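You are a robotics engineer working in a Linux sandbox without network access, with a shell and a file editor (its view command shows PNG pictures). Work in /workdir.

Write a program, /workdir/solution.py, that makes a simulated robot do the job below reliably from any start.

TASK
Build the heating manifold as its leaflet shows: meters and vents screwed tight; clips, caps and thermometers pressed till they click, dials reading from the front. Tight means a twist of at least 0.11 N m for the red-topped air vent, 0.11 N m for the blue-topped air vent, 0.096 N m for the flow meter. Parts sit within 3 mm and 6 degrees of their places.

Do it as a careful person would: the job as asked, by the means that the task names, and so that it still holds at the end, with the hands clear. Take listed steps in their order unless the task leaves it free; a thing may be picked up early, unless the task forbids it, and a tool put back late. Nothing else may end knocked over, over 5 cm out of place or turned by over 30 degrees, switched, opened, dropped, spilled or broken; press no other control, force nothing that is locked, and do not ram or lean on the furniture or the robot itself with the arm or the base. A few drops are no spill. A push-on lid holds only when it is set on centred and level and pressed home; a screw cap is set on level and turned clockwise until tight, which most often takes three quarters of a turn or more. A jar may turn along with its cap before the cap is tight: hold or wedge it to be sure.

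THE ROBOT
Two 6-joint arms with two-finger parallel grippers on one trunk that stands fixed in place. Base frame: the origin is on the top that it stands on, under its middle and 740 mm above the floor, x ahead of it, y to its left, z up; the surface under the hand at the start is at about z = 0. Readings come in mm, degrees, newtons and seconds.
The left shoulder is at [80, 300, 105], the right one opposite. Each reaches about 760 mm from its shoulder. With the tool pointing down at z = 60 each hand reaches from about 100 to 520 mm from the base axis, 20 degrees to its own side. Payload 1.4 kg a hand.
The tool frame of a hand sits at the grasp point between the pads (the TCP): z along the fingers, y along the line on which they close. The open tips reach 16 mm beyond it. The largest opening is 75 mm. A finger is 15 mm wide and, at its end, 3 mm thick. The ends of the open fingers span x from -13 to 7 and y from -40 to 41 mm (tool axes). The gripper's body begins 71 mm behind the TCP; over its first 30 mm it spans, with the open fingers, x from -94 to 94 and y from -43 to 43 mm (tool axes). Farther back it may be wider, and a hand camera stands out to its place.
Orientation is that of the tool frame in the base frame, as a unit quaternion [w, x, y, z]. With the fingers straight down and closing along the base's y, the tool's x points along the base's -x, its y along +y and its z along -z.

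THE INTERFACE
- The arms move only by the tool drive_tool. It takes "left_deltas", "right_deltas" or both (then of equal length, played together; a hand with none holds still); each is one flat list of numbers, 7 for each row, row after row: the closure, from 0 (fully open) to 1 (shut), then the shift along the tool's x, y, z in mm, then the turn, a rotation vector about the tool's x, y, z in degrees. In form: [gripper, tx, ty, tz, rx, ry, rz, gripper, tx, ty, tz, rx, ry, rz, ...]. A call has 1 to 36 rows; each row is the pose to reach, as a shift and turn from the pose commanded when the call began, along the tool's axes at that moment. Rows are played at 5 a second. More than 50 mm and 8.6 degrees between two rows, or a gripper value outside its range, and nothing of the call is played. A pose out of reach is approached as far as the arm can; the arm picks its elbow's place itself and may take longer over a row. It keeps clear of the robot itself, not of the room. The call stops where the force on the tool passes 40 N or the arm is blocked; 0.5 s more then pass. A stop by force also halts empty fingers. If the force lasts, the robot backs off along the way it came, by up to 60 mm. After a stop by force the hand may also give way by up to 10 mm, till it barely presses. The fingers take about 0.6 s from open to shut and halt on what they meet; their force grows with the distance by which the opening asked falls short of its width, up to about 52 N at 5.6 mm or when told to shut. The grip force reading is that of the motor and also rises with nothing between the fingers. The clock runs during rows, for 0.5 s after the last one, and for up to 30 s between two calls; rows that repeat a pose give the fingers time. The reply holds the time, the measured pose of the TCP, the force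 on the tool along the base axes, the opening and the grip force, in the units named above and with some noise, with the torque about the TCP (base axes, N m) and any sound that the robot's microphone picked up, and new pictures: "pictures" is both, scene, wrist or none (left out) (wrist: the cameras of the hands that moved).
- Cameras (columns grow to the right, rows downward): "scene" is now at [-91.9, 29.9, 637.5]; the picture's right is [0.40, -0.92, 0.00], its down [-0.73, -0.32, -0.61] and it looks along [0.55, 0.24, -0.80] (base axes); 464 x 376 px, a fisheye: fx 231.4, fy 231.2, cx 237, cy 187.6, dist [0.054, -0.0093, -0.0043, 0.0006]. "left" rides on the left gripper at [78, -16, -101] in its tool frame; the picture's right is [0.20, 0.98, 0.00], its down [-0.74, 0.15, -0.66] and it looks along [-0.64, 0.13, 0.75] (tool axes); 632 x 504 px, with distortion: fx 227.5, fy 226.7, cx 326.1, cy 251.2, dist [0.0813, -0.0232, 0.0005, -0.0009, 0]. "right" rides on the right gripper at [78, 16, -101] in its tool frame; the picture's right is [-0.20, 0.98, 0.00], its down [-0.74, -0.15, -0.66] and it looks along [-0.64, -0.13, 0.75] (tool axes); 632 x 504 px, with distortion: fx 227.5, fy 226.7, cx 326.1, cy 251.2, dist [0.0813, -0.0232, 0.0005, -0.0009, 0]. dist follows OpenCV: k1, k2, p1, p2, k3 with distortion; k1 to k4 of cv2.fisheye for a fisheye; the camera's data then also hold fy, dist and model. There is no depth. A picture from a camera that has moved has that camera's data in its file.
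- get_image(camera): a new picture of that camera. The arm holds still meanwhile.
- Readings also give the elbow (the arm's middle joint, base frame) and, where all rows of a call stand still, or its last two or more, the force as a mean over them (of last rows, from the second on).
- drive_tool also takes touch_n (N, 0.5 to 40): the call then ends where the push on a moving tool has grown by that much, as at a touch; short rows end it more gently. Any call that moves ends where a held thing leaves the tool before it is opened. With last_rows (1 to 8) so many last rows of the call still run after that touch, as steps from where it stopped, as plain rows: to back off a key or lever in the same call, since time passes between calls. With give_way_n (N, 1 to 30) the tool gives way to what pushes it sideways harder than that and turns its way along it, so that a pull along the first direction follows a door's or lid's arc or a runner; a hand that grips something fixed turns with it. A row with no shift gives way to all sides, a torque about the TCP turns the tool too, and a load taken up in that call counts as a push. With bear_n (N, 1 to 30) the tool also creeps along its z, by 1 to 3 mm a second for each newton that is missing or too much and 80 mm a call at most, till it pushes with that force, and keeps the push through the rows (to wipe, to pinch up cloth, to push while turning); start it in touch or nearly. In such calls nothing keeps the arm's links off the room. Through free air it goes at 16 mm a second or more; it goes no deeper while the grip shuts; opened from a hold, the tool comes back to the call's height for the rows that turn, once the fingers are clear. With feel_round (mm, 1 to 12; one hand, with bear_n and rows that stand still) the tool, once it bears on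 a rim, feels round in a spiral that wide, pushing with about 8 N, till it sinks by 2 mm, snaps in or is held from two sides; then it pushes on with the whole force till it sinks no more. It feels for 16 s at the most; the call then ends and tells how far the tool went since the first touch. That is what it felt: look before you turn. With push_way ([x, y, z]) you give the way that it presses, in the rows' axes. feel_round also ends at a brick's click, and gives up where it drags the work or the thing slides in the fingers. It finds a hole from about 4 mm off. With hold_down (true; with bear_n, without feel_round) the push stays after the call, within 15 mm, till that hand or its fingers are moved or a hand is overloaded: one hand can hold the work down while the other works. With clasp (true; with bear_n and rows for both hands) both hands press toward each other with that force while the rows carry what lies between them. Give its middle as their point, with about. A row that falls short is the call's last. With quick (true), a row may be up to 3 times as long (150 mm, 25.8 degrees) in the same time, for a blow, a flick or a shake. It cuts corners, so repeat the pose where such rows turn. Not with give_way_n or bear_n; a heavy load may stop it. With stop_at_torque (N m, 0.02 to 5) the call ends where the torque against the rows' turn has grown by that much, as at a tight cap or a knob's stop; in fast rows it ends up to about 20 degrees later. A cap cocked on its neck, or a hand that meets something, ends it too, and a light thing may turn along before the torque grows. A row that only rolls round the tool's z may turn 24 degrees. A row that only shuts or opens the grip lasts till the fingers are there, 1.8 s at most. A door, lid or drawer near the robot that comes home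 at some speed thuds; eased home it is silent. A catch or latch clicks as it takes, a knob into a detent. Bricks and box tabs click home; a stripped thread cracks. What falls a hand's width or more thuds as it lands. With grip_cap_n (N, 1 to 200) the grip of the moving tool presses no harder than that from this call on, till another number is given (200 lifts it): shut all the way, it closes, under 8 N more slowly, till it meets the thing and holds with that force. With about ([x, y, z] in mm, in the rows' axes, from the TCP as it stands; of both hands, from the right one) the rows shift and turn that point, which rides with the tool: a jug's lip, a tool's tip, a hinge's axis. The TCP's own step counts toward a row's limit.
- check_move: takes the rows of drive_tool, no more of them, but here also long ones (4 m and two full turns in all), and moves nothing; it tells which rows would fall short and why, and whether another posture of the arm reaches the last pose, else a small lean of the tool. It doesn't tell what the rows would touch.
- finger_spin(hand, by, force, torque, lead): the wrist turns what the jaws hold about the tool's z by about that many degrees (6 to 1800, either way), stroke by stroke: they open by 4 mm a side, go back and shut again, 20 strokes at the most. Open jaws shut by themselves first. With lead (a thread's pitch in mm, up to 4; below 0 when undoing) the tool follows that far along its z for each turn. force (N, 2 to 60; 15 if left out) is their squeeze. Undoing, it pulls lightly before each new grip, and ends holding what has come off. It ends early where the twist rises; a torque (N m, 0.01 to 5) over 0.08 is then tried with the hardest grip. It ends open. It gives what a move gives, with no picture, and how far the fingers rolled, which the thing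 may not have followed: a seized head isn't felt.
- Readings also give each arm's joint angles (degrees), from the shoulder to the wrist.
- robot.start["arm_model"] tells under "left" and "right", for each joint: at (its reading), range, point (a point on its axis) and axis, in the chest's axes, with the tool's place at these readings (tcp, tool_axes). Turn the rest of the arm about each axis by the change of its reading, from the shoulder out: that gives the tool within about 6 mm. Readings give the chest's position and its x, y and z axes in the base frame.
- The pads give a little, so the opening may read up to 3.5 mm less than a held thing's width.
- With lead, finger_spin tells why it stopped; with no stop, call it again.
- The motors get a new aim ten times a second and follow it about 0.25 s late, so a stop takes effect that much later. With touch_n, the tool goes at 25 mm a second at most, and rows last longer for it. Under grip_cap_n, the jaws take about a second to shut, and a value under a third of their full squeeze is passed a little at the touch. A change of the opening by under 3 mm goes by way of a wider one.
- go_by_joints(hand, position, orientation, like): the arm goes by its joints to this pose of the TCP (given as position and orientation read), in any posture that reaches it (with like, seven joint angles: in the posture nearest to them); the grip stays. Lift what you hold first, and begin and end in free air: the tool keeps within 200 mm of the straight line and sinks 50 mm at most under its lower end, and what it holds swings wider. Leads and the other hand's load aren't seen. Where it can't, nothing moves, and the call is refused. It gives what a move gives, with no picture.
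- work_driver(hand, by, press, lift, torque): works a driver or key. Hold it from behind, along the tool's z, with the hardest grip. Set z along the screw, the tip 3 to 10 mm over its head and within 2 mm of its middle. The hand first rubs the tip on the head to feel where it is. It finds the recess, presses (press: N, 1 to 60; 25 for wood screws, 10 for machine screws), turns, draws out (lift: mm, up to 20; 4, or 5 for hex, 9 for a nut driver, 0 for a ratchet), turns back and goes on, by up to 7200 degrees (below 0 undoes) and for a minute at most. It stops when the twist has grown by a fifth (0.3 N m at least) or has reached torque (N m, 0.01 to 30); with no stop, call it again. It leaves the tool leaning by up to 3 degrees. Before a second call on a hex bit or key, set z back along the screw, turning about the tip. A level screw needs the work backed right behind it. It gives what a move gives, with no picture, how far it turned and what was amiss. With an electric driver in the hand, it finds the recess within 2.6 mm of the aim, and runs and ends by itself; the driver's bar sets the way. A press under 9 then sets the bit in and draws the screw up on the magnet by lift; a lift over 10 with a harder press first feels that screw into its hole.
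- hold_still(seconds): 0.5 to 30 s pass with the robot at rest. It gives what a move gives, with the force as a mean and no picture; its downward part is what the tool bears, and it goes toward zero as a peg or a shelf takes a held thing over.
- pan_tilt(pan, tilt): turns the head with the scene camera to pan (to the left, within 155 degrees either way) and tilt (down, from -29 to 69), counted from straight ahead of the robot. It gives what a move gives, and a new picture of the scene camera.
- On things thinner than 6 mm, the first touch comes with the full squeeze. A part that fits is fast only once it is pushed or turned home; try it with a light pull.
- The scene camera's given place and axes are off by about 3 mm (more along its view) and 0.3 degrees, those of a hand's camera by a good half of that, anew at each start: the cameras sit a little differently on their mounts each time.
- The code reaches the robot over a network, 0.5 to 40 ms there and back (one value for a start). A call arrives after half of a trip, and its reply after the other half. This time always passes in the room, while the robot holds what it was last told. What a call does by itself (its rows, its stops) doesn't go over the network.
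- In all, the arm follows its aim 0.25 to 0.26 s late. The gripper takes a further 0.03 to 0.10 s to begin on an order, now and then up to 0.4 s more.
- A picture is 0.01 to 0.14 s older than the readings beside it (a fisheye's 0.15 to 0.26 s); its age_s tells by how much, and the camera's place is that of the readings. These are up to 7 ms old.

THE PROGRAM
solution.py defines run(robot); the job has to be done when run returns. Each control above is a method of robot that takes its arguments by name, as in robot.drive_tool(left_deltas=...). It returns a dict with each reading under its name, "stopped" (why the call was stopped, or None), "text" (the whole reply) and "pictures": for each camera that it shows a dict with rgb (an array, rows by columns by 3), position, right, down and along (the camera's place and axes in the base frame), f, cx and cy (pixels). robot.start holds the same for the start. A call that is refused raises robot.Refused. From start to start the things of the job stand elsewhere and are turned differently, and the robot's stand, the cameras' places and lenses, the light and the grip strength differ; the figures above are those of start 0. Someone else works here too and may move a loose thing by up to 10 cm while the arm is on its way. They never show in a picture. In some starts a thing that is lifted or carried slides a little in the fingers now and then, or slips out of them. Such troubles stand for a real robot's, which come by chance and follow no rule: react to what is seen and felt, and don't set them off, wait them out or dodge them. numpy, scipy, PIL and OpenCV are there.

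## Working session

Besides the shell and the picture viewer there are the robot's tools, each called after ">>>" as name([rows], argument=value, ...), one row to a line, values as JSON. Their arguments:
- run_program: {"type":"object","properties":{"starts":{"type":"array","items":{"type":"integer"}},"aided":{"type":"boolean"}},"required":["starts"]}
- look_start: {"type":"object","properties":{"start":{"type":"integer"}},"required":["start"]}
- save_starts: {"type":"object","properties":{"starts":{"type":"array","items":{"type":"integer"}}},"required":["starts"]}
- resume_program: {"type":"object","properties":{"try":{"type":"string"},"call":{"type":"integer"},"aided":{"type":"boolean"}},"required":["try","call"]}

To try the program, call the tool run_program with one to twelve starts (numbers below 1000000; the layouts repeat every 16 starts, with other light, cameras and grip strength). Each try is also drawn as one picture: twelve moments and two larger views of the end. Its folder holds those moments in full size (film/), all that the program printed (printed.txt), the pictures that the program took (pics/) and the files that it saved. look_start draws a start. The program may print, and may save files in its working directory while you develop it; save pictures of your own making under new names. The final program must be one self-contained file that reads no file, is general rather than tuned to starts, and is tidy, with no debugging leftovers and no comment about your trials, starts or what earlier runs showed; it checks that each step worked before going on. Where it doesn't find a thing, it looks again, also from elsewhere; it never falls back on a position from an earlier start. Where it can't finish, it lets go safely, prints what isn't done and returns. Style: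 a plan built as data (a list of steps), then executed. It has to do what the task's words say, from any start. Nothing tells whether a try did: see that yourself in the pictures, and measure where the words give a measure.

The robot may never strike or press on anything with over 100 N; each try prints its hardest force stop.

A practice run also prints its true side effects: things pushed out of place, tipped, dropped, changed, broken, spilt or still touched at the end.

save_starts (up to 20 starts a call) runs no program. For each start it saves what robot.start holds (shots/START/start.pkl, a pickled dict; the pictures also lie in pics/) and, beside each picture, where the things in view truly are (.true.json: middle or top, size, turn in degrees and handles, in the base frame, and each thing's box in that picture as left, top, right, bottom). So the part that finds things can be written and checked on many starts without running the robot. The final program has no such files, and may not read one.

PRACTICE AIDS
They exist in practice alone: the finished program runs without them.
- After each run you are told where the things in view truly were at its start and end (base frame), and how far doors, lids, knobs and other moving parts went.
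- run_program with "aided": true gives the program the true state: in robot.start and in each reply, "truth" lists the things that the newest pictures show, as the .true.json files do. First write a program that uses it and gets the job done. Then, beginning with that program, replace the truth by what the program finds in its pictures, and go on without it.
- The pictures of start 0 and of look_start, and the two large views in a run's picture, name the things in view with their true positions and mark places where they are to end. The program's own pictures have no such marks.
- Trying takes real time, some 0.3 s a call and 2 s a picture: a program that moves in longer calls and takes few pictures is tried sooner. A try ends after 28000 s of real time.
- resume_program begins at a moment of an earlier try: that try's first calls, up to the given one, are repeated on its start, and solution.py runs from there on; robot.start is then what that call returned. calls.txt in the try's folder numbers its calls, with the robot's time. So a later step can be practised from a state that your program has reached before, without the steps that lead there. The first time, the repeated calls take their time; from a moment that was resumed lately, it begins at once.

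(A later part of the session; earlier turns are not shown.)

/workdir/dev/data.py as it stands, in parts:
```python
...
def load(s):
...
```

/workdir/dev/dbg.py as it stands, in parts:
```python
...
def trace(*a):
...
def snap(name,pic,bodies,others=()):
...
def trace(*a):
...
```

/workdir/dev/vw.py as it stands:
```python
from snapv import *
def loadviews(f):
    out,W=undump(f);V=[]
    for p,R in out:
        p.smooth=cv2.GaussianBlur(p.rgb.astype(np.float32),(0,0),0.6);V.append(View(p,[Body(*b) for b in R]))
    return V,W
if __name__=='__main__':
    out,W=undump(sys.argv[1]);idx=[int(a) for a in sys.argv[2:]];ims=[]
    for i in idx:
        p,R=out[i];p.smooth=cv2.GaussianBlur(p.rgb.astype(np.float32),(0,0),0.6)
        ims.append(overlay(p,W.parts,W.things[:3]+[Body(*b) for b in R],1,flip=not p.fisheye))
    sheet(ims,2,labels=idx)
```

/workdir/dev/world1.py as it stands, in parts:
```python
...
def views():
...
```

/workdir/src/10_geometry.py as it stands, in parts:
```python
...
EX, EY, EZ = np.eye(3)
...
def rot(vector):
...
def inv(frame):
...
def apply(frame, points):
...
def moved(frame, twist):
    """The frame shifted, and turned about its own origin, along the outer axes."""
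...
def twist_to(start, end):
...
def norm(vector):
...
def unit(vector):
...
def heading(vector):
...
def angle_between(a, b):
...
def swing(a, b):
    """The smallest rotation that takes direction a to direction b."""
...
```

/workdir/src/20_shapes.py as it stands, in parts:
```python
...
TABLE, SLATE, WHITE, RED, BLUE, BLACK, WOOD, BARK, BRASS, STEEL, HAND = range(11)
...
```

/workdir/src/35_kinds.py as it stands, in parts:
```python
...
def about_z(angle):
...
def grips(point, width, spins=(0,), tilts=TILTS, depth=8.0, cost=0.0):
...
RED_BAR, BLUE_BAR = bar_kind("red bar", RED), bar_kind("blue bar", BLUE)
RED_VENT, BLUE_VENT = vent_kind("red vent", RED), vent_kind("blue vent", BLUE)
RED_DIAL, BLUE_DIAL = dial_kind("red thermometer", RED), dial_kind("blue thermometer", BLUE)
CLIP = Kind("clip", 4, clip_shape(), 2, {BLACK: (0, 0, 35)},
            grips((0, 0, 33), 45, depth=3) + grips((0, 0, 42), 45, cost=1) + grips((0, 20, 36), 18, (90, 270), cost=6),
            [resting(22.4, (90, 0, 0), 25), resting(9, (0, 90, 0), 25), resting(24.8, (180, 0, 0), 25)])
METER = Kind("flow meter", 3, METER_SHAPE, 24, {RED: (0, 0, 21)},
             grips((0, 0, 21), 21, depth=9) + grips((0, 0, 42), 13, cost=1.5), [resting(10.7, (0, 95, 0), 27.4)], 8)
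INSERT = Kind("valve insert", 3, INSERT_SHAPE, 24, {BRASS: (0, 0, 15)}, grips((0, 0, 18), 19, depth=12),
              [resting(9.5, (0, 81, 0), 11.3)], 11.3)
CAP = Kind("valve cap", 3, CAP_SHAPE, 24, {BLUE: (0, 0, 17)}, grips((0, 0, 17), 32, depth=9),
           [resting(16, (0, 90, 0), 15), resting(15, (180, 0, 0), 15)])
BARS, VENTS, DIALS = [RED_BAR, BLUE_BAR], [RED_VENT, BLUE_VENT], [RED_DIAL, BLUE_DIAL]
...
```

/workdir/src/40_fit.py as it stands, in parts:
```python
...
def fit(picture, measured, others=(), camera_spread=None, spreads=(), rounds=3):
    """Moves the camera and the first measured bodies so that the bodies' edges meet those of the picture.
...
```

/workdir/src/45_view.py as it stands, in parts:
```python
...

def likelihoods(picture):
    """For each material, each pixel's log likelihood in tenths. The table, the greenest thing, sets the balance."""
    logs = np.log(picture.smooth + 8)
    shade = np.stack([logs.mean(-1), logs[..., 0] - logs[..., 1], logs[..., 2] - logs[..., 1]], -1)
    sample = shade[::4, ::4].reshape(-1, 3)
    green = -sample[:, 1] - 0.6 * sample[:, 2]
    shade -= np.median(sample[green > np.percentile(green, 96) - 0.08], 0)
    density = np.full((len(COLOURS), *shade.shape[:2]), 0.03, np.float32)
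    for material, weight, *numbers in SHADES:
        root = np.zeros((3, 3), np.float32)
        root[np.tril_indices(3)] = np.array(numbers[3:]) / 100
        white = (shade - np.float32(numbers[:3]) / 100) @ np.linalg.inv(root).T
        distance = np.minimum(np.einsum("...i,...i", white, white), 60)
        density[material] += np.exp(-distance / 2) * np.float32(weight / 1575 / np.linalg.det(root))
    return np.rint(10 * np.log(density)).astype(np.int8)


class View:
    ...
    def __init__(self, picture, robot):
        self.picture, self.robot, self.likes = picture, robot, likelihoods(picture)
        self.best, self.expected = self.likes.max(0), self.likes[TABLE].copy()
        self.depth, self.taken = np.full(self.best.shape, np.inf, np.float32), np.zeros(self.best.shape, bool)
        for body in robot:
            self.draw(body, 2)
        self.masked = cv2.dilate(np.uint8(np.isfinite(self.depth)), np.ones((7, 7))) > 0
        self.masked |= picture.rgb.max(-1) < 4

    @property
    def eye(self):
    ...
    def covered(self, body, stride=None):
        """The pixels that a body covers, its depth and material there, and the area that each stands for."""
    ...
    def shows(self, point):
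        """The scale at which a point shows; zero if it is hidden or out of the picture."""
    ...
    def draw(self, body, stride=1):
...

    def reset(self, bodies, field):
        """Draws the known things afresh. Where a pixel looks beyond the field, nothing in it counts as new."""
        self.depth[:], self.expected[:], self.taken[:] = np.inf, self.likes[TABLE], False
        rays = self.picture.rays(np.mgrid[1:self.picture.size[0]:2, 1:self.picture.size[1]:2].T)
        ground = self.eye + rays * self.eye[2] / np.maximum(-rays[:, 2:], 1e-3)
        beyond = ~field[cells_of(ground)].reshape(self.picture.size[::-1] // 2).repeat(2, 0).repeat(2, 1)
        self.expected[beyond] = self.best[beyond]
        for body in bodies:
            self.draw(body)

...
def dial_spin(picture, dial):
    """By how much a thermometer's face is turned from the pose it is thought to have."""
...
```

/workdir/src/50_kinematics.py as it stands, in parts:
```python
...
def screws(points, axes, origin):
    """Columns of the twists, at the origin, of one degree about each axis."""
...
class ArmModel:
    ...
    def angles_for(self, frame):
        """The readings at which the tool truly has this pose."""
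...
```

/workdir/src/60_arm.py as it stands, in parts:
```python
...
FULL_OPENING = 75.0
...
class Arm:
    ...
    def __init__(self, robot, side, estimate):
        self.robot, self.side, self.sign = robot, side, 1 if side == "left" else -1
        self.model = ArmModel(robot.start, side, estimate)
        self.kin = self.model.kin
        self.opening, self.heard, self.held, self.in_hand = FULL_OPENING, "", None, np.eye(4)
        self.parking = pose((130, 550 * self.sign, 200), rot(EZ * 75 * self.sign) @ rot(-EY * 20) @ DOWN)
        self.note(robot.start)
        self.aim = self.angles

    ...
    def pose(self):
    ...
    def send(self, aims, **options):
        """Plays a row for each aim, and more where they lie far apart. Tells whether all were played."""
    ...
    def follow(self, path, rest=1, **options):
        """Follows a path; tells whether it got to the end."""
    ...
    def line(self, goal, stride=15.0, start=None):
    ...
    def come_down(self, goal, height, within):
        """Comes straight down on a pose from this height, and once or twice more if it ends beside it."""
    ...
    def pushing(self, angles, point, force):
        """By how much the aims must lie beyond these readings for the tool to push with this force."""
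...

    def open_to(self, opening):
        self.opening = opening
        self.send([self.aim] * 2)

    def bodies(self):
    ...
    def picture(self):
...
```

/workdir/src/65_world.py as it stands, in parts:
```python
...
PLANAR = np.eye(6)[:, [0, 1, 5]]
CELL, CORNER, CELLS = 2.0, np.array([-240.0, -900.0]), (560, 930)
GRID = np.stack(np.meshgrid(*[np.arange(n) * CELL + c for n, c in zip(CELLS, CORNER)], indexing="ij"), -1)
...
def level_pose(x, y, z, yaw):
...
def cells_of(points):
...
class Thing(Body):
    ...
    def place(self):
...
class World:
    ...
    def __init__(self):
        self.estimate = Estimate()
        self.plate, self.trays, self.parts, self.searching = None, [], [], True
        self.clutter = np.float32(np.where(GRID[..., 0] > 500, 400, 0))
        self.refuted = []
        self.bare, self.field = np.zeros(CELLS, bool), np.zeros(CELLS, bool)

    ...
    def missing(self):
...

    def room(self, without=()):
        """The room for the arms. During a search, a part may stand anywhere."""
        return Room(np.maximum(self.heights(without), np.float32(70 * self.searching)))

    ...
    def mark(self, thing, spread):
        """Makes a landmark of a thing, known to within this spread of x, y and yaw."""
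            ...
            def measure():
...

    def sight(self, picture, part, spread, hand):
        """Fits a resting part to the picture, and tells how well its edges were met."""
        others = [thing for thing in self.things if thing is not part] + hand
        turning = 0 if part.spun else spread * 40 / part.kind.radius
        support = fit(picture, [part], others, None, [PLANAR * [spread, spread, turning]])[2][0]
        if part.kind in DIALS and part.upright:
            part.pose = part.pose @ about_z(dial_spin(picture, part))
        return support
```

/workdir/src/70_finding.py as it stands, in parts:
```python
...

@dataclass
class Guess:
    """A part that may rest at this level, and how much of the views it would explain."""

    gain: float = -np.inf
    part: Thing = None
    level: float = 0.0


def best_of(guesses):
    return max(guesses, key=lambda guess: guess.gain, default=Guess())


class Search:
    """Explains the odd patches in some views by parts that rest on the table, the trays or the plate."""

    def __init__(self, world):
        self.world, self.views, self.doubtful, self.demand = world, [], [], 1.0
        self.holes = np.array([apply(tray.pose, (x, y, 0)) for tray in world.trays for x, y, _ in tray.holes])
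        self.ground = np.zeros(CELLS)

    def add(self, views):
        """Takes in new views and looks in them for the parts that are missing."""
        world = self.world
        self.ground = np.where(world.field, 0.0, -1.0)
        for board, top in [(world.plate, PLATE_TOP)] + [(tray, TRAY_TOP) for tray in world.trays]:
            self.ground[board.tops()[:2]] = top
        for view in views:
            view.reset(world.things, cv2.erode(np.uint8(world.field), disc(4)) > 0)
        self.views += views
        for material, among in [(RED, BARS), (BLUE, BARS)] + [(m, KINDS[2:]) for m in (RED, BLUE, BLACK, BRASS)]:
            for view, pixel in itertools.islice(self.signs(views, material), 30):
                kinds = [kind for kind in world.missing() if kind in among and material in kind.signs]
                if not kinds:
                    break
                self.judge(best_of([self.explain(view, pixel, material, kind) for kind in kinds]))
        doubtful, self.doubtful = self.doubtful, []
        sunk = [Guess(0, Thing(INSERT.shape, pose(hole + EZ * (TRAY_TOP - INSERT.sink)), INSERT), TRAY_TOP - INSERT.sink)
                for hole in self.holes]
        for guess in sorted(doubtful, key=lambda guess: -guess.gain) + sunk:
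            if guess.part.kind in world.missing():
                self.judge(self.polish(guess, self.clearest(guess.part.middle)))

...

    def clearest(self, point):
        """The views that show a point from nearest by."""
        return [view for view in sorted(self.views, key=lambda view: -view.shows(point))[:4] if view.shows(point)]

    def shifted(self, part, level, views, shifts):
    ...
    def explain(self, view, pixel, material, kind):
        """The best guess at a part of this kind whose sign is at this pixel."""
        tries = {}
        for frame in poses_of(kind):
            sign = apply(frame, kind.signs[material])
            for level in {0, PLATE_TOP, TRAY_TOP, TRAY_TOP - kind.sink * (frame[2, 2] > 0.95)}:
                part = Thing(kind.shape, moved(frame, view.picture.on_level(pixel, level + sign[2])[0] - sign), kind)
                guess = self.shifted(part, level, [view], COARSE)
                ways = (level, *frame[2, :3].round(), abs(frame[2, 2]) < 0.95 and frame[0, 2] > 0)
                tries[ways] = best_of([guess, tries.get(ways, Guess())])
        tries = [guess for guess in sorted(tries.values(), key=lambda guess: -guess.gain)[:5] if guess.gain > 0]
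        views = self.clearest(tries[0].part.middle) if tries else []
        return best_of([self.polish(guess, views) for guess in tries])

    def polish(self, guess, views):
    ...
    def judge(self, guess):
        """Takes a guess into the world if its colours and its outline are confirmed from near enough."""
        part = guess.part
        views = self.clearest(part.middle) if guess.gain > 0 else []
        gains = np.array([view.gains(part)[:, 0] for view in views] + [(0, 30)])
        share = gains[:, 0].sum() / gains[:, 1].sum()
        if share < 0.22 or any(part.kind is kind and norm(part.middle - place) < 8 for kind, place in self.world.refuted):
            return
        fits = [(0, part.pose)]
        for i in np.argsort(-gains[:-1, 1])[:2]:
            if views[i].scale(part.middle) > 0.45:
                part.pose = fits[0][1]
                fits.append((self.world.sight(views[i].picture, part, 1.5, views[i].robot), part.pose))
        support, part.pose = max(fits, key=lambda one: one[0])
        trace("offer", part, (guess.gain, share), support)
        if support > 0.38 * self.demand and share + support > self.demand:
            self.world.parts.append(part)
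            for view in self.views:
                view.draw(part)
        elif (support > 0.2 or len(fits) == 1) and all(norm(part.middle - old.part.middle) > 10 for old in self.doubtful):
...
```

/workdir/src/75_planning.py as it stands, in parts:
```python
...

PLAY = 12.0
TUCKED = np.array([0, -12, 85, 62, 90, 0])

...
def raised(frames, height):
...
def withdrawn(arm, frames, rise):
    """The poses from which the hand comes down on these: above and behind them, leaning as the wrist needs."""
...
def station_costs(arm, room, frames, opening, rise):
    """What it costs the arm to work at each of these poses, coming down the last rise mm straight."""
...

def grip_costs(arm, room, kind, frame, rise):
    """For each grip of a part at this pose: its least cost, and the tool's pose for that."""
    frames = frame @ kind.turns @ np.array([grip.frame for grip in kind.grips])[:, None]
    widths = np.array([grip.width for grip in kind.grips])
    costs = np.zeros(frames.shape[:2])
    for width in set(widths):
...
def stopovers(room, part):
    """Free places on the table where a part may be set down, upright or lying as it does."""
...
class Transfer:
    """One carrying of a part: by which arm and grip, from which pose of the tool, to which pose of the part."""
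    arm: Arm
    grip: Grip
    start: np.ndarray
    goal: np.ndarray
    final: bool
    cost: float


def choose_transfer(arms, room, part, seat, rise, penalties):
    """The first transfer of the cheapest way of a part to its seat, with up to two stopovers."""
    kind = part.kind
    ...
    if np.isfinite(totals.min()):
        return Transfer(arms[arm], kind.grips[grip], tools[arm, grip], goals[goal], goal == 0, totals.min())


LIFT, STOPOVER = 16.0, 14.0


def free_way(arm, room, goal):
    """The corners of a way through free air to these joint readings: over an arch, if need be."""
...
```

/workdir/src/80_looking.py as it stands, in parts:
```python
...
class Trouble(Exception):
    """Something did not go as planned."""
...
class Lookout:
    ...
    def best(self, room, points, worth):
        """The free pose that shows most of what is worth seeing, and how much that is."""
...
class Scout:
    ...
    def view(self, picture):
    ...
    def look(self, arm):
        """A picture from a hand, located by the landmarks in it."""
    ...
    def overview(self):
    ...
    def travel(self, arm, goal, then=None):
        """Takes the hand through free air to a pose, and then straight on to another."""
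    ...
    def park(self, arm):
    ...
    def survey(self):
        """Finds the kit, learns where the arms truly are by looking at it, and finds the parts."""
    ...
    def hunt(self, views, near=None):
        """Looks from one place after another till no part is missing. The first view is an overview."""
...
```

View /workdir/tmp/a.png

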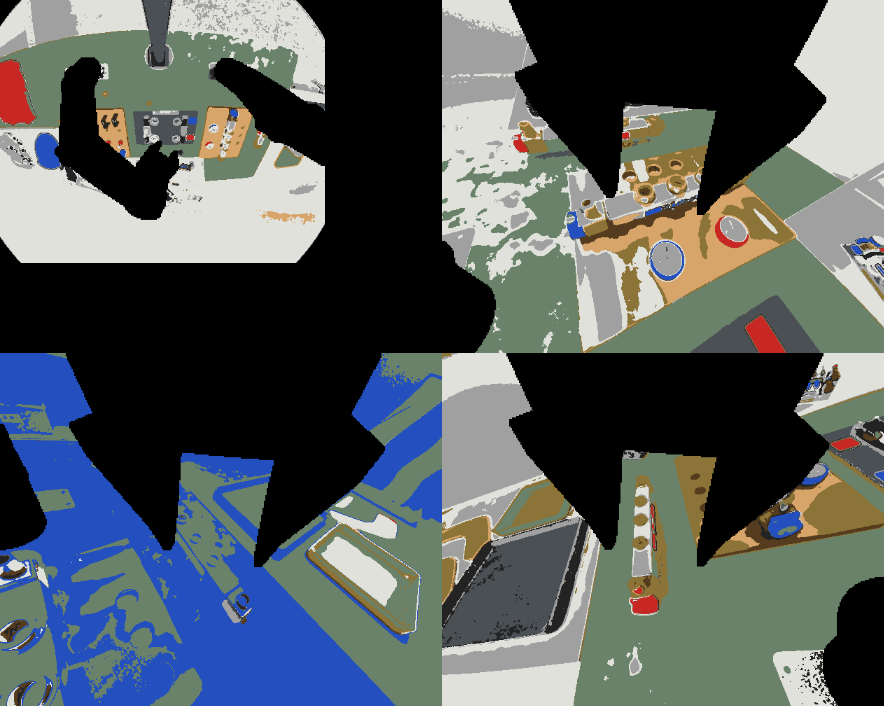

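```bash
cd /workdir; export OMP_NUM_THREADS=1 OPENBLAS_NUM_THREADS=1; python - <<'E'
p='src/45_view.py';s=open(p).read()
s=s.replace('''def likelihoods(picture):
    """For each material, each pixel's log likelihood in tenths. The table, the greenest thing, sets the balance."""''','''def likelihoods(picture, near):
    """For each material, each pixel's log likelihood in tenths. The table, the greenest near thing, sets the balance."""''')
s=s.replace('''    sample = shade[::4, ::4].reshape(-1, 3)
    green = -sample[:, 1] - 0.6 * sample[:, 2]
    shade -= np.median(sample[green > np.percentile(green, 96) - 0.08], 0)
''','''    sample = shade[near] if near.mean() > 0.02 else shade.reshape(-1, 3)
    green = -sample[:, 1] - 0.6 * np.maximum(sample[:, 2], -0.4) - (sample[:, 2] > 0.3)
    shade -= np.median(sample[green > np.percentile(green, 90) - 0.08], 0)
''')
s=s.replace('''        self.picture, self.robot, self.likes = picture, robot, likelihoods(picture)
        self.best, self.expected = self.likes.max(0), self.likes[TABLE].copy()
        self.depth, self.taken = np.full(self.best.shape, np.inf, np.float32), np.zeros(self.best.shape, bool)
        for body in robot:
            self.draw(body, 2)
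        self.masked = cv2.dilate(np.uint8(np.isfinite(self.depth)), np.ones((7, 7))) > 0
        self.masked |= picture.rgb.max(-1) < 4
''','''        self.picture, self.robot = picture, robot
        hidden = np.uint8(picture.rgb.max(-1) < 4)
        for body in robot:
            u, v = self.covered(body, 2)[0].T
            hidden[v, u] = 1
        self.masked = cv2.dilate(hidden, np.ones((7, 7))) > 0
        self.likes = likelihoods(picture, self.onto((abs(GRID - (350, 0)) < (350, 600)).all(-1)) & ~self.masked)
        self.best = self.likes.max(0)
        self.reset([], np.ones(CELLS, bool))
''')
s=s.replace('''    def reset(self, bodies, field):
        """Draws the known things afresh. Where a pixel looks beyond the field, nothing in it counts as new."""
        self.depth[:], self.expected[:], self.taken[:] = np.inf, self.likes[TABLE], False
        rays = self.picture.rays(np.mgrid[1:self.picture.size[0]:2, 1:self.picture.size[1]:2].T)
        ground = self.eye + rays * self.eye[2] / np.maximum(-rays[:, 2:], 1e-3)
        beyond = ~field[cells_of(ground)].reshape(self.picture.size[::-1] // 2).repeat(2, 0).repeat(2, 1)
        self.expected[beyond] = self.best[beyond]
        for body in bodies:
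''','''    def onto(self, cells):
        """Which pixels look onto these cells of the table."""
        rays = self.picture.rays(np.mgrid[2:self.picture.size[0]:4, 2:self.picture.size[1]:4].T)
        ground = self.eye + rays * self.eye[2] / np.maximum(-rays[:, 2:], 1e-3)
        return cells[cells_of(ground)].reshape(self.picture.size[::-1] // 4).repeat(4, 0).repeat(4, 1)

    def reset(self, bodies, field):
        """Draws the known things afresh. Where a pixel looks beyond the field, nothing in it counts as new."""
        self.expected = np.where(self.onto(field), self.likes[TABLE], self.best)
        self.depth, self.taken = np.full(self.best.shape, np.inf, np.float32), np.zeros(self.best.shape, bool)
        for body in bodies:
''')
open(p,'w').write(s)
p='src/70_finding.py';s=open(p).read()
s=s.replace('''    def clearest(self, point):
        """The views that show a point from nearest by."""
        return [view for view in sorted(self.views, key=lambda view: -view.shows(point))[:4] if view.shows(point)]
''','''    def clearest(self, part):
        """The views that show a part from nearest by."""
        points = apply(part.pose, part.kind.middle + np.outer((-110, 0, 110) if part.kind in BARS else 0, EX))
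        scales = [sum(map(view.shows, points)) for view in self.views]
        return [self.views[i] for i in np.argsort(scales)[:-5:-1] if scales[i]]
''')
s=s.replace("self.clearest(guess.part.middle)","self.clearest(guess.part)").replace("self.clearest(tries[0].part.middle)","self.clearest(tries[0].part)").replace("self.clearest(part.middle)","self.clearest(part)")
s=s.replace("""                ways = (level, *frame[2, :3].round(), abs(frame[2, 2]) < 0.95 and frame[0, 2] > 0)
""","""                facing = frame[:2, 0] > 0 if kind in BARS else [abs(frame[2, 2]) < 0.95 and frame[0, 2] > 0]
                ways = (level, *frame[2, :3].round(), *facing)
""")
s=s.replace("""        views = self.clearest(tries[0].part) if tries else []
        return best_of([self.polish(guess, views) for guess in tries])
""","""        views = self.clearest(tries[0].part) if tries else []
        return best_of([self.polish(guess, self.clearest(guess.part) if kind in BARS else views) for guess in tries])
""")
open(p,'w').write(s)
E
time python dev/d2.py runs/017_start17/views/0056.pkl;  python dev/d2.py runs/017_start16/views/*.pkl
```

```text
   offer red bar [286. 532.  37.]  0.41 0.51
   offer red bar [286. 535.  37.]  0.40 0.46
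   offer blue bar [361. 332.  42.]  0.67 0.44
   offer red vent [152. 571.  14.] lying 0.71 0.27
   offer red vent [167. 538.  29.]  0.54 0.27
   offer red vent [362. 551.  14.] lying 0.68 0.29
   offer blue vent [ 554. -244.   29.]  0.79 0.53
   offer red vent [152. 570.  14.] lying 0.70 0.28
   offer red vent [428. 556.  14.] lying 0.82 0.22
   offer red vent [153. 568.  14.] lying 0.71 0.29
   offer red bar [286. 531.  37.]  0.40 0.52
0 ['red bar']
   offer red bar [286. 533.  37.]  0.50 0.50
1 []
blue bar [361. 332.  42.]
blue vent [ 554. -244.   29.]
red vent [ 282. -464.   14.]
red bar [286. 533.  37.]
   offer blue bar [262. 716.  37.]  0.37 0.41
   offer blue bar [316. 730.  37.]  0.35 0.27
   offer blue vent [305. 721.  14.] lying 0.37 0.22
   offer blue vent [302. 721.  14.] lying 0.37 0.26
0 ['blue vent']
   offer blue vent [ 322. -422.   29.]  0.41 0.20
   offer blue vent [ 324. -434.   14.] lying 0.53 0.20
   offer blue vent [ 324. -437.   14.] lying 0.53 0.22
   offer blue vent [298. 722.  14.] lying 0.40 0.29
1 ['blue vent']
2 []
red bar [362. 610.  42.]
blue bar [263. 717.  37.]
red vent [ 640. -124.   29.]
blue vent [ 120. -175.   29.]
real	0m33.434s
user	0m32.656s
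sys	0m0.378s
```

```bash
cd /workdir; cat runs/01[0-5]*/trace.txt | grep '#' | sed 's/^[0-9]* *# *//; s/[0-9.-]\+/N/g' | sort | uniq -c | sort -rn | cut -c1-220 | head -14; grep -h ' turn' runs/015_start4/trace.txt | cut -c1-150 | tail -7; grep -h 'after\|seen' runs/015_start[24]/trace.txt | cut -c1-80
```

```text
    111 stops so far: N, the hardest at N N
     81 stops so far: N
      4 heard: snap
      2 stopped in row N (right hand): the torque grew by the amount asked; the commanded pose is now the measured one stops so far: N / stopped in row N (right hand): the torque grew by the amount asked; the commanded p
      2 stopped in row N (right hand): the torque grew by the amount asked; the commanded pose is now the measured one stopped in row N (right hand): the torque grew by the amount asked; the commanded pose is now the mea
      2 stopped in row N (left hand): the force on the tool passed its limit at N N (the readings are from after the stop); the commanded pose is now the measured one stops so far: N, the hardest at N N / stopped in row 
      2 left hand out of reach, approached as far as the arm can: row N (row N: the arm would meet the robot's body; short by N mm and N degrees) / stops so far: N
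      1 stopped in row N (right hand): the held thing left the tool; the commanded pose is now the measured one stops so far: N / stopped in row N (right hand): the held thing left the tool; the commanded pose is now the
      1 stopped in row N (right hand): the arm was blocked; the commanded pose is now the measured one stops so far: N / stopped in row N (right hand): the arm was blocked; the commanded pose is now the measured one
      1 stopped in row N (left hand): the arm was blocked (hand on something outside); the commanded pose is now the measured one stops so far: N / stopped in row N (left hand): the arm was blocked (hand on something out
      1 heard: snap / stops so far: N
168  turn 720 True [-1.6 2.3 0.3 0.3 -0.6 -119.6] [-1.5 -1.0 0.3] [6.0 3.0 12.0] 27.80 64.00
172  turn 840 True [-1.8 2.0 -0.2 0.2 -0.4 -119.4] [1.7 0.1 0.4] [23.0 2.0 8.0] 27.70 -55.00
176  turn 960 True [-2.8 2.5 -0.6 0.2 -0.5 -119.2] [-0.8 -1.2 0.4] [-1.0 6.0 8.0] 27.60 -175.00
180  turn 1080 True [-2.6 2.7 -1.1 -0.2 -0.0 -118.3] [-0.6 -0.1 0.9] [21.0 -12.0 17.0] 27.70 68.00
184  turn 1200 False [-1.2 2.2 1.0 0.2 -0.3 -11.8] [-0.4 0.9 -0.1] [-8.0 14.0 -16.0] 27.40 61.00
188  turn 1320 False [-0.6 -2.8 -0.7 -0.5 0.4 -2.6] [-0.9 0.4 0.7] [-8.0 -3.0 -13.0] 27.40 63.00
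192  turn 1440 False [10.3 -13.1 3.3 1.4 -4.5 -119.6] [-0.2 0.4 -0.6] [0.0 -3.0 -3.0] 0.10 60.00
41 after 0.55 [-1.4 -1.2 -0.8 -0.1 2.1 -0.1] [381.6 -68.6 13.0] {'name': 'red-en
59 after 0.57 [0.7 1.5 0.4 0.2 -0.8 0.4] [288.2 -69.8 11.9] {'name': 'blue-ended
79 after 0.71 [0.1 0.3 -0.5 -0.0 0.0 0.0] [287.0 -69.7 65.2] {'name': 'valve ins
100 after 0.83 [-0.3 -0.1 -0.4 -0.0 0.0 0.0] [287.1 -69.8 69.2] {'name': 'valve 
123 after 0.90 [-0.3 -0.0 0.8 -0.3 -0.2 -0.0] [286.0 51.0 66.1] None
141 after 0.63 [-0.9 0.5 1.1 0.8 -0.2 0.0] [287.2 -190.4 70.1] {'name': 'red-top
193 seen 0.69 [285.5 -191.3 68.0] {'name': 'red-topped air vent', 'centre': [115
41 after 0.56 [-0.3 1.7 1.3 0.9 0.3 -0.3] [382.2 84.6 15.3] {'name': 'red-ended 
59 after 0.56 [0.0 1.2 0.7 0.3 0.1 -0.0] [287.6 80.6 12.2] {'name': 'blue-ended 
77 after 0.71 [-0.1 0.7 -3.1 0.1 -0.0 0.0] [287.2 79.7 64.5] {'name': 'valve ins
100 after 0.82 [-0.4 -0.8 0.2 -0.1 -0.2 -0.0] [287.7 80.9 68.9] {'name': 'valve 
121 after 0.52 [-0.6 -3.2 5.2 -0.0 0.5 0.0] [284.9 202.8 65.8] {'name': 'dial th
142 after 0.68 [-1.1 -0.2 0.4 -0.2 -0.4 0.0] [286.7 -41.1 70.5] {'name': 'blue-t
195 seen 0.65 [286.5 -41.7 67.6] {'name': 'blue-topped air vent', 'centre': [287
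```

```bash
cd /workdir; python - <<'E'
p='src/75_planning.py';s=open(p).read()
s=s.replace('''def grip_costs(arm, room, kind, frame, rise):
    """For each grip of a part at this pose: its least cost, and the tool's pose for that."""
    frames = frame @ kind.turns @ np.array([grip.frame for grip in kind.grips])[:, None]
    widths = np.array([grip.width for grip in kind.grips])
''','''def grip_costs(arm, room, kind, frame, rise, holds=None):
    """For each grip of a part at this pose: its least cost, and the tool's pose for that."""
    holds = holds or kind.grips
    frames = frame @ kind.turns @ np.array([grip.frame for grip in holds])[:, None]
    widths = np.array([grip.width for grip in holds])
''')
s=s.replace('''PLAY = 12.0
''','''PLAY, LIFT, STOPOVER = 12.0, 16.0, 14.0
''').replace('''LIFT, STOPOVER = 16.0, 14.0


''','''@dataclass
class Stroke:
    """A way to turn a part clockwise: by which arm and grip, from which pose of the tool and how far."""

    arm: Arm
    grip: Grip
    start: np.ndarray
    span: float
    cost: float


def choose_stroke(arms, room, part, penalties):
    """The cheapest stroke in which the hand swings round a part's axis without meeting its neighbours."""
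    kind, strokes = part.kind, []
    for arm, grip in itertools.product(arms, kind.grips):
        if grip.width == kind.grips[0].width and -30 <= grip.tilt <= 75:
            tools = pose(part.pose[:3, 3]) @ kind.turns @ grip.frame
            worst = costs = station_costs(arm, room, tools, grip.width + PLAY, 8)
            for count in range(1, 9):
                worst = np.maximum(worst, np.roll(costs, count))
                cost = worst.min() + grip.cost + 70 / count + penalties.get(grip, 0) + penalties.get(arm, 0)
                strokes.append(Stroke(arm, grip, tools[worst.argmin()], count * 15, cost))
    best = min(strokes, key=lambda stroke: stroke.cost)
    return best if np.isfinite(best.cost) else None


''')
s=s.replace('''    grip: Grip
    start: np.ndarray
    goal: np.ndarray
    final: bool
''','''    grip: Grip
    part: Thing
    start: np.ndarray
    goal: np.ndarray
    final: bool
''').replace("Transfer(arms[arm], kind.grips[grip], tools[arm, grip]","Transfer(arms[arm], kind.grips[grip], part, tools[arm, grip]")
s=s.replace('''    """The first transfer of the cheapest way of a part to its seat, with up to two stopovers."""''','''    """The first transfer of the cheapest way of a part to its seat, with up to two stopovers."""''')
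open(p,'w').write(s)

p='src/65_world.py';s=open(p).read()
s=s.replace("self.refuted = []","self.misses = []")
s=s.replace('''    def room(self, without=()):''','''    def lose(self, part):
        """Forgets a part that is not where it was thought to be."""
        self.parts.remove(part)
        self.misses.append(part)

    def refuted(self, part):
        """Whether such a part was twice looked for in vain at this place."""
        return sum(miss.kind is part.kind and norm(miss.middle - part.middle) < 8 for miss in self.misses) > 1

    def room(self, without=()):''')
s=s.replace('''    def sight(self, picture, part, spread, hand):
        """Fits a resting part to the picture, and tells how well its edges were met."""
        others = [thing for thing in self.things if thing is not part] + hand
        turning = 0 if part.spun else spread * 40 / part.kind.radius
        support = fit(picture, [part], others, None, [PLANAR * [spread, spread, turning]])[2][0]
        if part.kind in DIALS and part.upright:
            part.pose = part.pose @ about_z(dial_spin(picture, part))
        return support
''','''    def measure(self, picture, part, spread, hand):
        """Fits a part to the picture within a spread, and tells how well its edges were met."""
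        others = [thing for thing in self.things if thing is not part] + hand
        support = fit(picture, [part], others, None, [spread])[2][0]
        if part.kind in DIALS and angle_between(picture.pose[:3, 3] - part.middle, part.pose[:3, 2]) < 65:
            part.pose = part.pose @ about_z(dial_spin(picture, part))
        return support

    def sight(self, picture, part, spread, hand):
        """The same for a part that rests on something level."""
        turning = 0 if part.spun else spread * 40 / part.kind.radius
        return self.measure(picture, part, PLANAR * [spread, spread, turning], hand)
''')
open(p,'w').write(s)
p='src/70_finding.py';s=open(p).read()
s=s.replace("if share < 0.22 or any(part.kind is kind and norm(part.middle - place) < 8 for kind, place in self.world.refuted):","if share < 0.22 or self.world.refuted(part):")
open(p,'w').write(s)
p='src/60_arm.py';s=open(p).read()
s=s.replace('''        self.opening, self.heard, self.held, self.in_hand = FULL_OPENING, "", None, np.eye(4)
''','''        self.opening, self.heard = FULL_OPENING, ""
        self.held, self.grip, self.in_hand = None, None, np.eye(4)
''')
s=s.replace('''    def open_to(self, opening):
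        self.opening = opening
        self.send([self.aim] * 2)
''','''    def open_to(self, opening, **options):
        self.opening = opening
        self.send([self.aim] * 2, **options)

    def ease(self):
        """Stops pressing on what it touches."""
        self.send([(self.aim + self.angles) / 2, self.angles])

    def withdraw(self, rise):
        """Goes straight up, and then on to where the hand is clear and has a view of the place."""
        above = raised(self.pose, rise)
        return self.follow(self.line(above, 7) + self.line(withdrawn(self, above, 0), 20, above))
''')
open(p,'w').write(s)
E
cat > src/85_handling.py <<'E'


# ---------------------------------------------------------------------------
# Picking up, carrying and setting down
# ---------------------------------------------------------------------------

EMPTY = 5.0


def aligned(frame, goal, kind):
    """Of the poses in which a part is at the goal, the one nearest to its present pose."""
    if kind.round:
        return pose(goal[:3, 3], swing(frame[:3, 2], goal[:3, 2]) @ frame[:3, :3])
    return min(goal @ kind.turns, key=lambda option: norm(twist_to(frame, option)[3:]))


def holding_pose(arm, goal):
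    """The tool's pose at which the held part is at the goal."""
    return aligned(arm.pose @ arm.in_hand, goal, arm.held.kind) @ inv(arm.in_hand)


def height_over(arm, goal):
    """How far the held part is above the goal."""
    return (arm.pose @ arm.in_hand)[2, 3] - goal[2, 3]


def true_grip(arm):
    """The grip in which an arm holds its part by now."""
    grip = copy.copy(arm.grip)
    grip.frame = inv(arm.in_hand)
    return grip


class Handler(Scout):
    """Moves loose parts."""

    def spot(self, arm, part, spread, least):
        """Measures the place of a part that is about to be gripped."""
        before, picture = part.pose, self.look(arm)
        support = self.world.sight(picture, part, spread, arm.bodies())
        snap("spot", picture, [part], self.world.things + arm.bodies())
        trace("spot", support, twist_to(before, part.pose))
        if support < least:
            part.pose = before
            self.world.lose(part)
            raise Trouble(f"the {part.kind.name} is not where it was seen")

    def pick(self, transfer):
        """Grips a part and lifts it clear."""
        arm, grip, part = transfer.arm, transfer.grip, transfer.part
        relative = inv(part.pose) @ transfer.start
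        arm.opening = grip.width + PLAY
        hover = withdrawn(arm, transfer.start, LIFT)
        self.travel(arm, hover, hover)
        self.spot(arm, part, 3, 0.35)
        if norm(twist_to(transfer.start, part.pose @ relative)[:3]) > 7:
            raise Trouble(f"the {part.kind.name} has shifted")
        arm.come_down(part.pose @ relative, LIFT, 2)
        self.spot(arm, part, 1.5, 0.22)
        if norm(twist_to(arm.pose, part.pose @ relative)[:3] * [1, 1, 0.5]) > 2.8:
            arm.come_down(part.pose @ relative, 6, 2)
        arm.open_to(0, grip_cap_n=200)
        trace("shut", arm.width, twist_to(arm.pose, part.pose @ relative))
        if abs(arm.width - grip.width) > 4:
            arm.open_to(grip.width + PLAY)
            self.world.lose(part)
            raise Trouble(f"the fingers did not close on the {part.kind.name}")
        arm.held, arm.grip, part.held, arm.model.load = part, grip, True, part.kind.load
        arm.in_hand = self.squeezed(inv(arm.pose) @ part.pose, relative, transfer)
        arm.withdraw(LIFT + 20 * part.kind.load)
        self.check_hold(arm)

    @staticmethod
    def squeezed(in_hand, relative, transfer):
        """A part's pose in the hand once the closing pads have centred and squared it."""
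        kind = transfer.part.kind
        across = unit(in_hand[1, :3] * [1, 1, 0]) if kind.round or kind in DIALS else relative[:3, 1]
        point = apply(in_hand @ relative, EZ * transfer.grip.depth)
        return pose(point * [1, 0, 1], swing(in_hand[:3, :3] @ across, EY)) @ pose(-point) @ in_hand

    def let_go(self, arm):
        """Takes the part out of the arm's care, and returns it."""
        part = arm.held
        part.pose = arm.pose @ arm.in_hand
        arm.held, part.held, arm.model.load = None, False, 0
        return part

    def check_hold(self, arm):
        if arm.width < EMPTY:
            part = self.let_go(arm)
            self.world.lose(part)
            raise Trouble(f"the {part.kind.name} slipped out of the fingers")

    def gauge(self, arm):
        """Measures how the part sits in the hand. Tells whether it has slid."""
        self.check_hold(arm)
        part, picture, before, fits = arm.held, self.look(arm), arm.in_hand, []
        tool = arm.pose
        for slide in (2, 5, 10):
            part.pose = tool @ before
            shifts = np.vstack([tool[:3, :3] * [slide, 0.3, slide], np.zeros((3, 3))])
            turning = screws(apply(tool, EZ * 8), tool[:3, :3].T, part.pose[:3, 3]) * [0.6, 2 * slide, 0.6]
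            support = self.world.measure(picture, part, np.c_[shifts, turning], arm.bodies())
            fits.append((support - slide / 150, part.pose))
            if support > 0.6:
                break
        support, part.pose = max(fits, key=lambda one: one[0])
        snap("gauge", picture, [part], self.world.things + arm.bodies())
        trace("gauge", np.array([one[0] * 10 for one in fits]), twist_to(before, inv(tool) @ part.pose))
        if support < 0.25:
            raise Trouble(f"the {part.kind.name} is not to be made out in the hand")
        arm.in_hand = inv(tool) @ part.pose
        return norm(twist_to(before, arm.in_hand)) > 5

    def bring(self, arm, goal, entry):
        """Brings the held part to just above where it enters its place; goal() tells that place."""
        kind, grip = arm.held.kind, arm.grip
        for _ in range(3):
            (cost,), (tool,) = grip_costs(arm, self.world.room(), kind, goal(), entry + 10, [grip])
            if not np.isfinite(cost):
                raise Trouble(f"the {kind.name} cannot be set in as it is held")
            self.travel(arm, withdrawn(arm, tool, entry + 10), raised(tool, entry + 10))
            if not self.gauge(arm):
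                break
            grip = true_grip(arm)
            arm.withdraw(8)
        arm.come_down(raised(holding_pose(arm, goal()), entry + 2.5), 6, 0.7)
        self.check_hold(arm)

    def release(self, arm, rise=LIFT):
        """Opens the fingers and takes the hand away. Returns the part."""
        arm.ease()
        part = self.let_go(arm)
        arm.open_to(max(arm.grip.width, arm.width) + PLAY)
        arm.withdraw(rise)
        return part

    def set_down(self, arm, goal):
        """Sets the held part down at a stopover."""
        self.bring(arm, lambda: goal, 2)
        arm.follow(arm.line(raised(holding_pose(arm, goal), -2.5 - 4 * arm.held.kind.load), 2))
        trace("down", height_over(arm, goal))
        self.release(arm).pose = aligned(arm.pose @ arm.in_hand, goal, arm.held.kind)

    def put_aside(self, arm):
        """Sets the held part down wherever there is room, by feel, and forgets where it is."""
        room, part, grip = self.world.room(), arm.held, true_grip(arm)
        part.pose = arm.pose @ arm.in_hand
        offers = [grip_costs(arm, room, part.kind, stop, LIFT, [grip]) for stop in stopovers(room, part, True)]
        _, (tool,) = min(offers, key=lambda offer: offer[0][0])
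        self.travel(arm, withdrawn(arm, tool, 30))
        arm.follow(arm.line(raised(tool, 12), 10) + arm.line(raised(tool, -4), 3, raised(tool, 12)))
        self.world.lose(self.release(arm))

    def recover(self):
        """Gets the hands clear and empty, and finds the parts that have gone missing."""
        for arm in self.arms:
            if arm.held and arm.width < EMPTY:
                self.world.lose(self.let_go(arm))
            if norm(twist_to(arm.pose, arm.parking)[:3]) > 30 and arm.pose[2, 3] < 170:
                arm.withdraw(min(170 - arm.pose[2, 3], 45))
            if arm.held:
                self.put_aside(arm)
        if self.world.missing():
            near = self.world.misses[-1].middle if self.world.misses else None
            self.hunt([self.overview(), *(self.view(self.look(arm)) for arm in self.arms)], near)
E
cat > src/90_plan.py <<'E'


# ---------------------------------------------------------------------------
# The leaflet as a list of steps, and how a step is carried out
# ---------------------------------------------------------------------------

SET, CLICK, SCREW = "set in", "pressed till it clicks", "screwed tight"


@dataclass(eq=False)
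class Step:
    """A part goes to a place (x, y, z, yaw) on the plate or on a bar. It begins to enter at the height entry
    over that place, and stands at the height proud till it is fastened."""

    kind: Kind
    base: Kind
    place: tuple
    entry: float
    proud: float
    fastening: str

    def __str__(self):
        return f"{self.kind.name} on the {self.base.name if self.base else 'plate'}, {self.fastening}"


PLAN = [
    Step(RED_BAR, None, (48, 0, 12, -90), 11, 0, SET),
    Step(BLUE_BAR, None, (-48, 0, 12, -90), 11, 0, SET),
    *(Step(CLIP, None, (x, y, 19.7, 90), 43, 3, CLICK) for x in (48, -48) for y in (85, -85)),
    *(Step(METER, RED_BAR, (x, 0, 53, 0), 8, 5, SCREW) for x in (0, -50, 50)),
    *(Step(INSERT, BLUE_BAR, (x, 0, 53, 0), 13, 0, SET) for x in (0, -50, 50)),
    *(Step(CAP, BLUE_BAR, (x, 0, 57, 0), 27, 3, CLICK) for x in (0, -50, 50)),
    Step(RED_VENT, RED_BAR, (121, 0, 53, 0), 8, 5, SCREW),
    Step(BLUE_VENT, BLUE_BAR, (121, 0, 53, 0), 8, 5, SCREW),
    Step(RED_DIAL, RED_BAR, (-121, 0, 53, 0), 21, 6, CLICK),
    Step(BLUE_DIAL, BLUE_BAR, (-121, 0, 53, 0), 21, 6, CLICK),
]
ATTEMPTS = 8
PITCH, SLIPPING_TWIST, TIGHT_TWIST = 1.5, 750, 0.15


class Fitter(Handler):
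    """Carries out the steps."""

    def __init__(self, robot):
        super().__init__(robot)
        self.placed, self.penalties, self.chosen = {}, {}, None

    def seat(self, step):
        bars = {part.kind: part for part in self.placed.values()}
        return (bars[step.base] if step.base else self.world.plate).pose @ level_pose(*step.place)

    def carry_out(self, step):
        self.penalties = {}
        for attempt in range(ATTEMPTS):
            self.chosen = None
            try:
                if attempt:
                    self.recover()
                if step not in self.placed:
                    self.install(step)
                if step.fastening == SCREW:
                    self.tighten(step)
                return
            except Trouble as trouble:
                print(f"{step}: {trouble}")
                trace("TROUBLE", trouble)
                for choice, penalty in ((self.chosen.arm, 1), (self.chosen.grip, 3)) if self.chosen else ():
                    self.penalties[choice] = self.penalties.get(choice, 0) + penalty
        raise Trouble("it did not work in several attempts")

    def next_transfer(self, step):
        """The cheapest transfer of a fitting part toward the seat, or else of a part that is in its way."""
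        world, seat = self.world, self.seat(step)
        loose = [part for part in world.parts if not part.fitted]
        parts = [part for part in loose if part.kind is step.kind]
        parts = [part for part in parts if norm(part.pose[:3, 3] - seat[:3, 3]) < 30] or parts

        def way(part, *without):
            return choose_transfer(self.arms, world.room([part, *without]), part, seat, step.entry + 10, self.penalties)

        transfers = [transfer for transfer in map(way, parts) if transfer]
        if transfers:
            return min(transfers, key=lambda transfer: transfer.cost)
        for part, other in itertools.product(parts, loose):
            near = min(norm(other.middle - part.middle) - part.kind.radius, norm(other.middle - seat[:3, 3]))
            if other is not part and near < 70 + other.kind.radius and way(part, other):
                transfer = choose_clearing(self.arms, world.room([other]), other, [part.middle, seat[:3, 3]])
                if transfer:
                    return transfer
        raise Trouble(f"no {step.kind.name} is within reach" if parts else f"no {step.kind.name} is to be found")

    def install(self, step):
        """Fetches a part, by way of stopovers if need be, and sets it in."""
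        for _ in range(6):
            transfer = self.chosen = self.next_transfer(step)
            arm = transfer.arm
            trace("==", transfer.part.kind.name, transfer.part.middle, arm.side, transfer.grip.tilt, transfer.cost, transfer.final or transfer.goal[:3, 3])
            self.pick(transfer)
            if transfer.final:
                break
            self.set_down(arm, transfer.goal)
        else:
            raise Trouble("the part does not get nearer to its seat")
        self.loosen_marks()
        self.bring(arm, lambda: self.seat(step), step.entry)
        self.check_colour(arm, step)
        self.insert(arm, step)
        part = self.release(arm)
        self.confirm(arm, part, step, step.proud * (step.fastening == SCREW))
        part.fitted, self.placed[step] = True, part
        if part.kind in BARS:
            self.world.mark(part, [1, 1, 0.5])

    def loosen_marks(self):
        """Work on the bars shifts them a little."""
        for part in self.placed.values():
            if part.kind in BARS:
                self.world.mark(part, [0.7, 0.7, 0.3])

    def check_colour(self, arm, step):
        pass

    def insert(self, arm, step):
        """Sinks the held part into its place and presses it home, measuring anew where it catches."""
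        for _ in range(3):
            seat, arm.heard = self.seat(step), ""
            if self.sink(arm, step, seat) and self.press(arm, step, seat):
                return
            self.check_hold(arm)
            arm.ease()
            arm.follow(arm.line(raised(arm.pose, step.entry + 10 - height_over(arm, seat)), 6))
            self.gauge(arm)
            arm.come_down(raised(holding_pose(arm, self.seat(step)), step.entry + 2.5), 6, 0.7)
        raise Trouble("the part does not go in")

    def sink(self, arm, step, seat):
        """Lowers the part in stages too short to push hard, and stirs it where it catches. Tells whether it is in."""
        tool, stalls, height = holding_pose(arm, seat), 0, height_over(arm, seat)
        while height > step.proud + 1.5 and "snap" not in arm.heard:
            if stalls > 2:
                return False
            stage = raised(tool, max(height - 9, step.proud - 3 - 4 * step.kind.load))
            circle = [moved(stage, rot(EZ * angle) @ EX * (1.5 + 1.5 * stalls)) for angle in range(0, 450, 60)]
            arm.follow(arm.line(stage, 2.5) + [arm.model.angles_for(frame) for frame in [*circle, stage] * (stalls > 0)])
            stalls = stalls + 1 if height - height_over(arm, seat) < 2.5 else 0
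            height = height_over(arm, seat)
            trace("sink", stalls, twist_to(tool, arm.pose))
            self.check_hold(arm)
        return True

    def press(self, arm, step, seat):
        """Presses the part down, and harder till it clicks if it has to. Tells whether it is home."""
        clicks = step.fastening == CLICK
        home = arm.model.angles_for(raised(holding_pose(arm, seat), 0 if clicks else step.proud))
        for force in (10, 15, 20) if clicks else (5 + 8 * step.kind.load,):
            aim = home + arm.pushing(home, seat[:3, 3], -EZ * force)
            arm.send([(arm.aim + aim) / 2, aim, aim])
            trace("press", force, twist_to(holding_pose(arm, seat), arm.pose), arm.heard.strip())
            if not clicks or "snap" in arm.heard:
                return True
        return False

    def confirm(self, arm, part, step, height):
        """Looks whether a part stands at this height over its seat."""
        spread = np.diag([1.5, 1.5, 2.5, 1, 1, 0 if part.spun else 1])
        seat = raised(self.seat(step), height)
        picture = self.look(arm)
        support = self.world.measure(picture, part, spread, arm.bodies())
        seat = raised(self.seat(step), height)
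        error = twist_to(aligned(part.pose, seat, part.kind), part.pose)
        snap("confirm", picture, [part], self.world.things + arm.bodies())
        trace("confirm", support, error, true_error(self, part, seat))
        if part.kind in BARS:
            part.pose = level_pose(*part.pose[:2, 3], seat[2, 3], heading(part.pose[:, 0]))
        else:
            part.pose = aligned(part.pose, seat, part.kind)

    def tighten(self, step):
        """Turns a part clockwise, stroke by stroke, till it is tight, with a grip that slips before the thread suffers."""
        part = self.placed[step]
        stroke = self.chosen = choose_stroke(self.arms, self.world.room([part]), part, self.penalties)
        if not stroke:
            raise Trouble("there is no room to turn the part")
        arm, grip, seat = stroke.arm, stroke.grip, self.seat(step)
        trace("turning", arm.side, grip.tilt, stroke.span, stroke.cost)
        arm.opening = grip.width + PLAY
        hover = withdrawn(arm, stroke.start, LIFT)
        self.travel(arm, hover, hover)
        self.look(arm)
        relative, seat = pose(-part.pose[:3, 3]) @ stroke.start, self.seat(step)
        height = part.pose[2, 3] - seat[2, 3]

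        def swung(angle, lower=0.0):
            return pose(seat[:3, 3] + EZ * (height - lower), rot(-EZ * angle)) @ relative

        def arc(start, end, stride, lower=0.0):
            angles = np.linspace(start, end, int(abs(end - start) / stride) + 2)[1:]
            return [arm.model.angles_for(swung(angle, lower)) for angle in angles]

        arm.come_down(swung(0), LIFT, 1.5)
        turned, stopped, idle = 0, False, [0.1]
        while turned < 1800:
            arm.open_to(0, grip_cap_n=SLIPPING_TWIST / grip.width)
            if abs(arm.width - grip.width) > 4:
                break
            testing = stopped
            if testing:
                arm.follow(arc(0, 15, 3), 1)
            else:
                stopped = not arm.follow(arc(0, stroke.span, 7.6, 1.5), 0, stop_at_torque=0.2)
            twist, angle = arm.reply[arm.side + "_torque"][2], -twist_to(swung(0), arm.pose)[5]
            trace(" turn", turned, angle, stopped, twist * 100, twist_to(swung(angle), arm.pose)[:3], arm.width, true_error(self, part, seat))
            arm.open_to(grip.width + PLAY)
            turned, height = turned + max(angle, 10), max(height - PITCH * angle / 360, 0)
            if testing and twist > np.median(idle) + TIGHT_TWIST:
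                arm.follow(arc(angle, angle, 8))
                arm.withdraw(LIFT)
                part.pose = raised(part.pose, seat[2, 3] + height - part.pose[2, 3])
                return self.confirm(arm, part, step, 0)
            stopped &= not testing
            idle += [twist] * (not stopped)
            arm.follow(arc(angle, 0, 8.2), 0)
        arm.open_to(grip.width + PLAY)
        raise Trouble("the part does not get tight")

    def finish(self):
        """Lets go of whatever is held and takes the hands away."""
        for arm in self.arms:
            try:
                if arm.held and arm.width > EMPTY:
                    arm.withdraw(45)
                    self.put_aside(arm)
                elif arm.pose[2, 3] < 140:
                    arm.withdraw(30)
                self.park(arm)
            except Trouble as trouble:
                print(f"{arm.side} arm: {trouble}")


def run(robot):
    fitter, left = Fitter(robot), list(PLAN)
    try:
        fitter.survey()
        while left:
            fitter.carry_out(left[0])
            left.pop(0)
    except (Trouble, robot.Refused) as trouble:
        print(f"Stopping: {trouble}")
    fitter.finish()
    for step in left:
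        print(f"Not done: {step}")
    if not left:
        print("The manifold is built.")
E
grep -h "clip" runs/010*/trace.txt | head -3; sed -n 1,23p dev/ex10.py | cut -c1-200 | grep -n CLIP
```

```text
73 == clip right 22.50 5.16 True
105 after 0.72 [-0.3 0.0 -0.1 0.1 -0.4 0.0] [287.2 -4.1 20.3] {'name': 'bar clip', 'centre': [287.0, -5.0, 45.0], 'size': [18.0, 45.0, 50.0], 'yaw': -91.0, 'tilt': 0, 'foot_top_z': [20.0, 71.0]}
```

```bash
cd /workdir; cat runs/017_start17/printed.txt | cut -c1-200 | head; head -3 runs/017_start17/calls.txt | cut -c1-200; grep -h "dial th" runs/015*/trace.txt | cut -c1-300 | head -2; python - <<'E'
import pickle,glob
for s in (0,4):
    d=glob.glob('runs/00[89]_start%d'%s)[0];L=pickle.load(open(d+'/log.pkl','rb'));st=pickle.load(open(d+'/start.pkl','rb'))
    print(sorted({t['name'] for r in [st]+L for t in r.get('truth',[])}))
E
```

```text
1 4.4 s drive_tool
2 8.0 s drive_tool
3 9.1 s pan_tilt
121 after 0.52 [-0.6 -3.2 5.2 -0.0 0.5 0.0] [284.9 202.8 65.8] {'name': 'dial thermometer', 'centre': [405.0, 321.0, 22.0], 'size': [40.0, 40.0, 33.0], 'yaw': -91.0, 'tilt': 0, 'foot_top_z': [5.0, 38.0]}
['bar clip', 'blue-ended manifold bar', 'blue-topped air vent', 'dial thermometer', 'flow meter', 'red-ended manifold bar', 'red-topped air vent', 'valve cap', 'valve insert']
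['bar clip', 'blue-ended manifold bar', 'blue-topped air vent', 'dial thermometer', 'flow meter', 'red-ended manifold bar', 'red-topped air vent', 'valve cap', 'valve insert']
```

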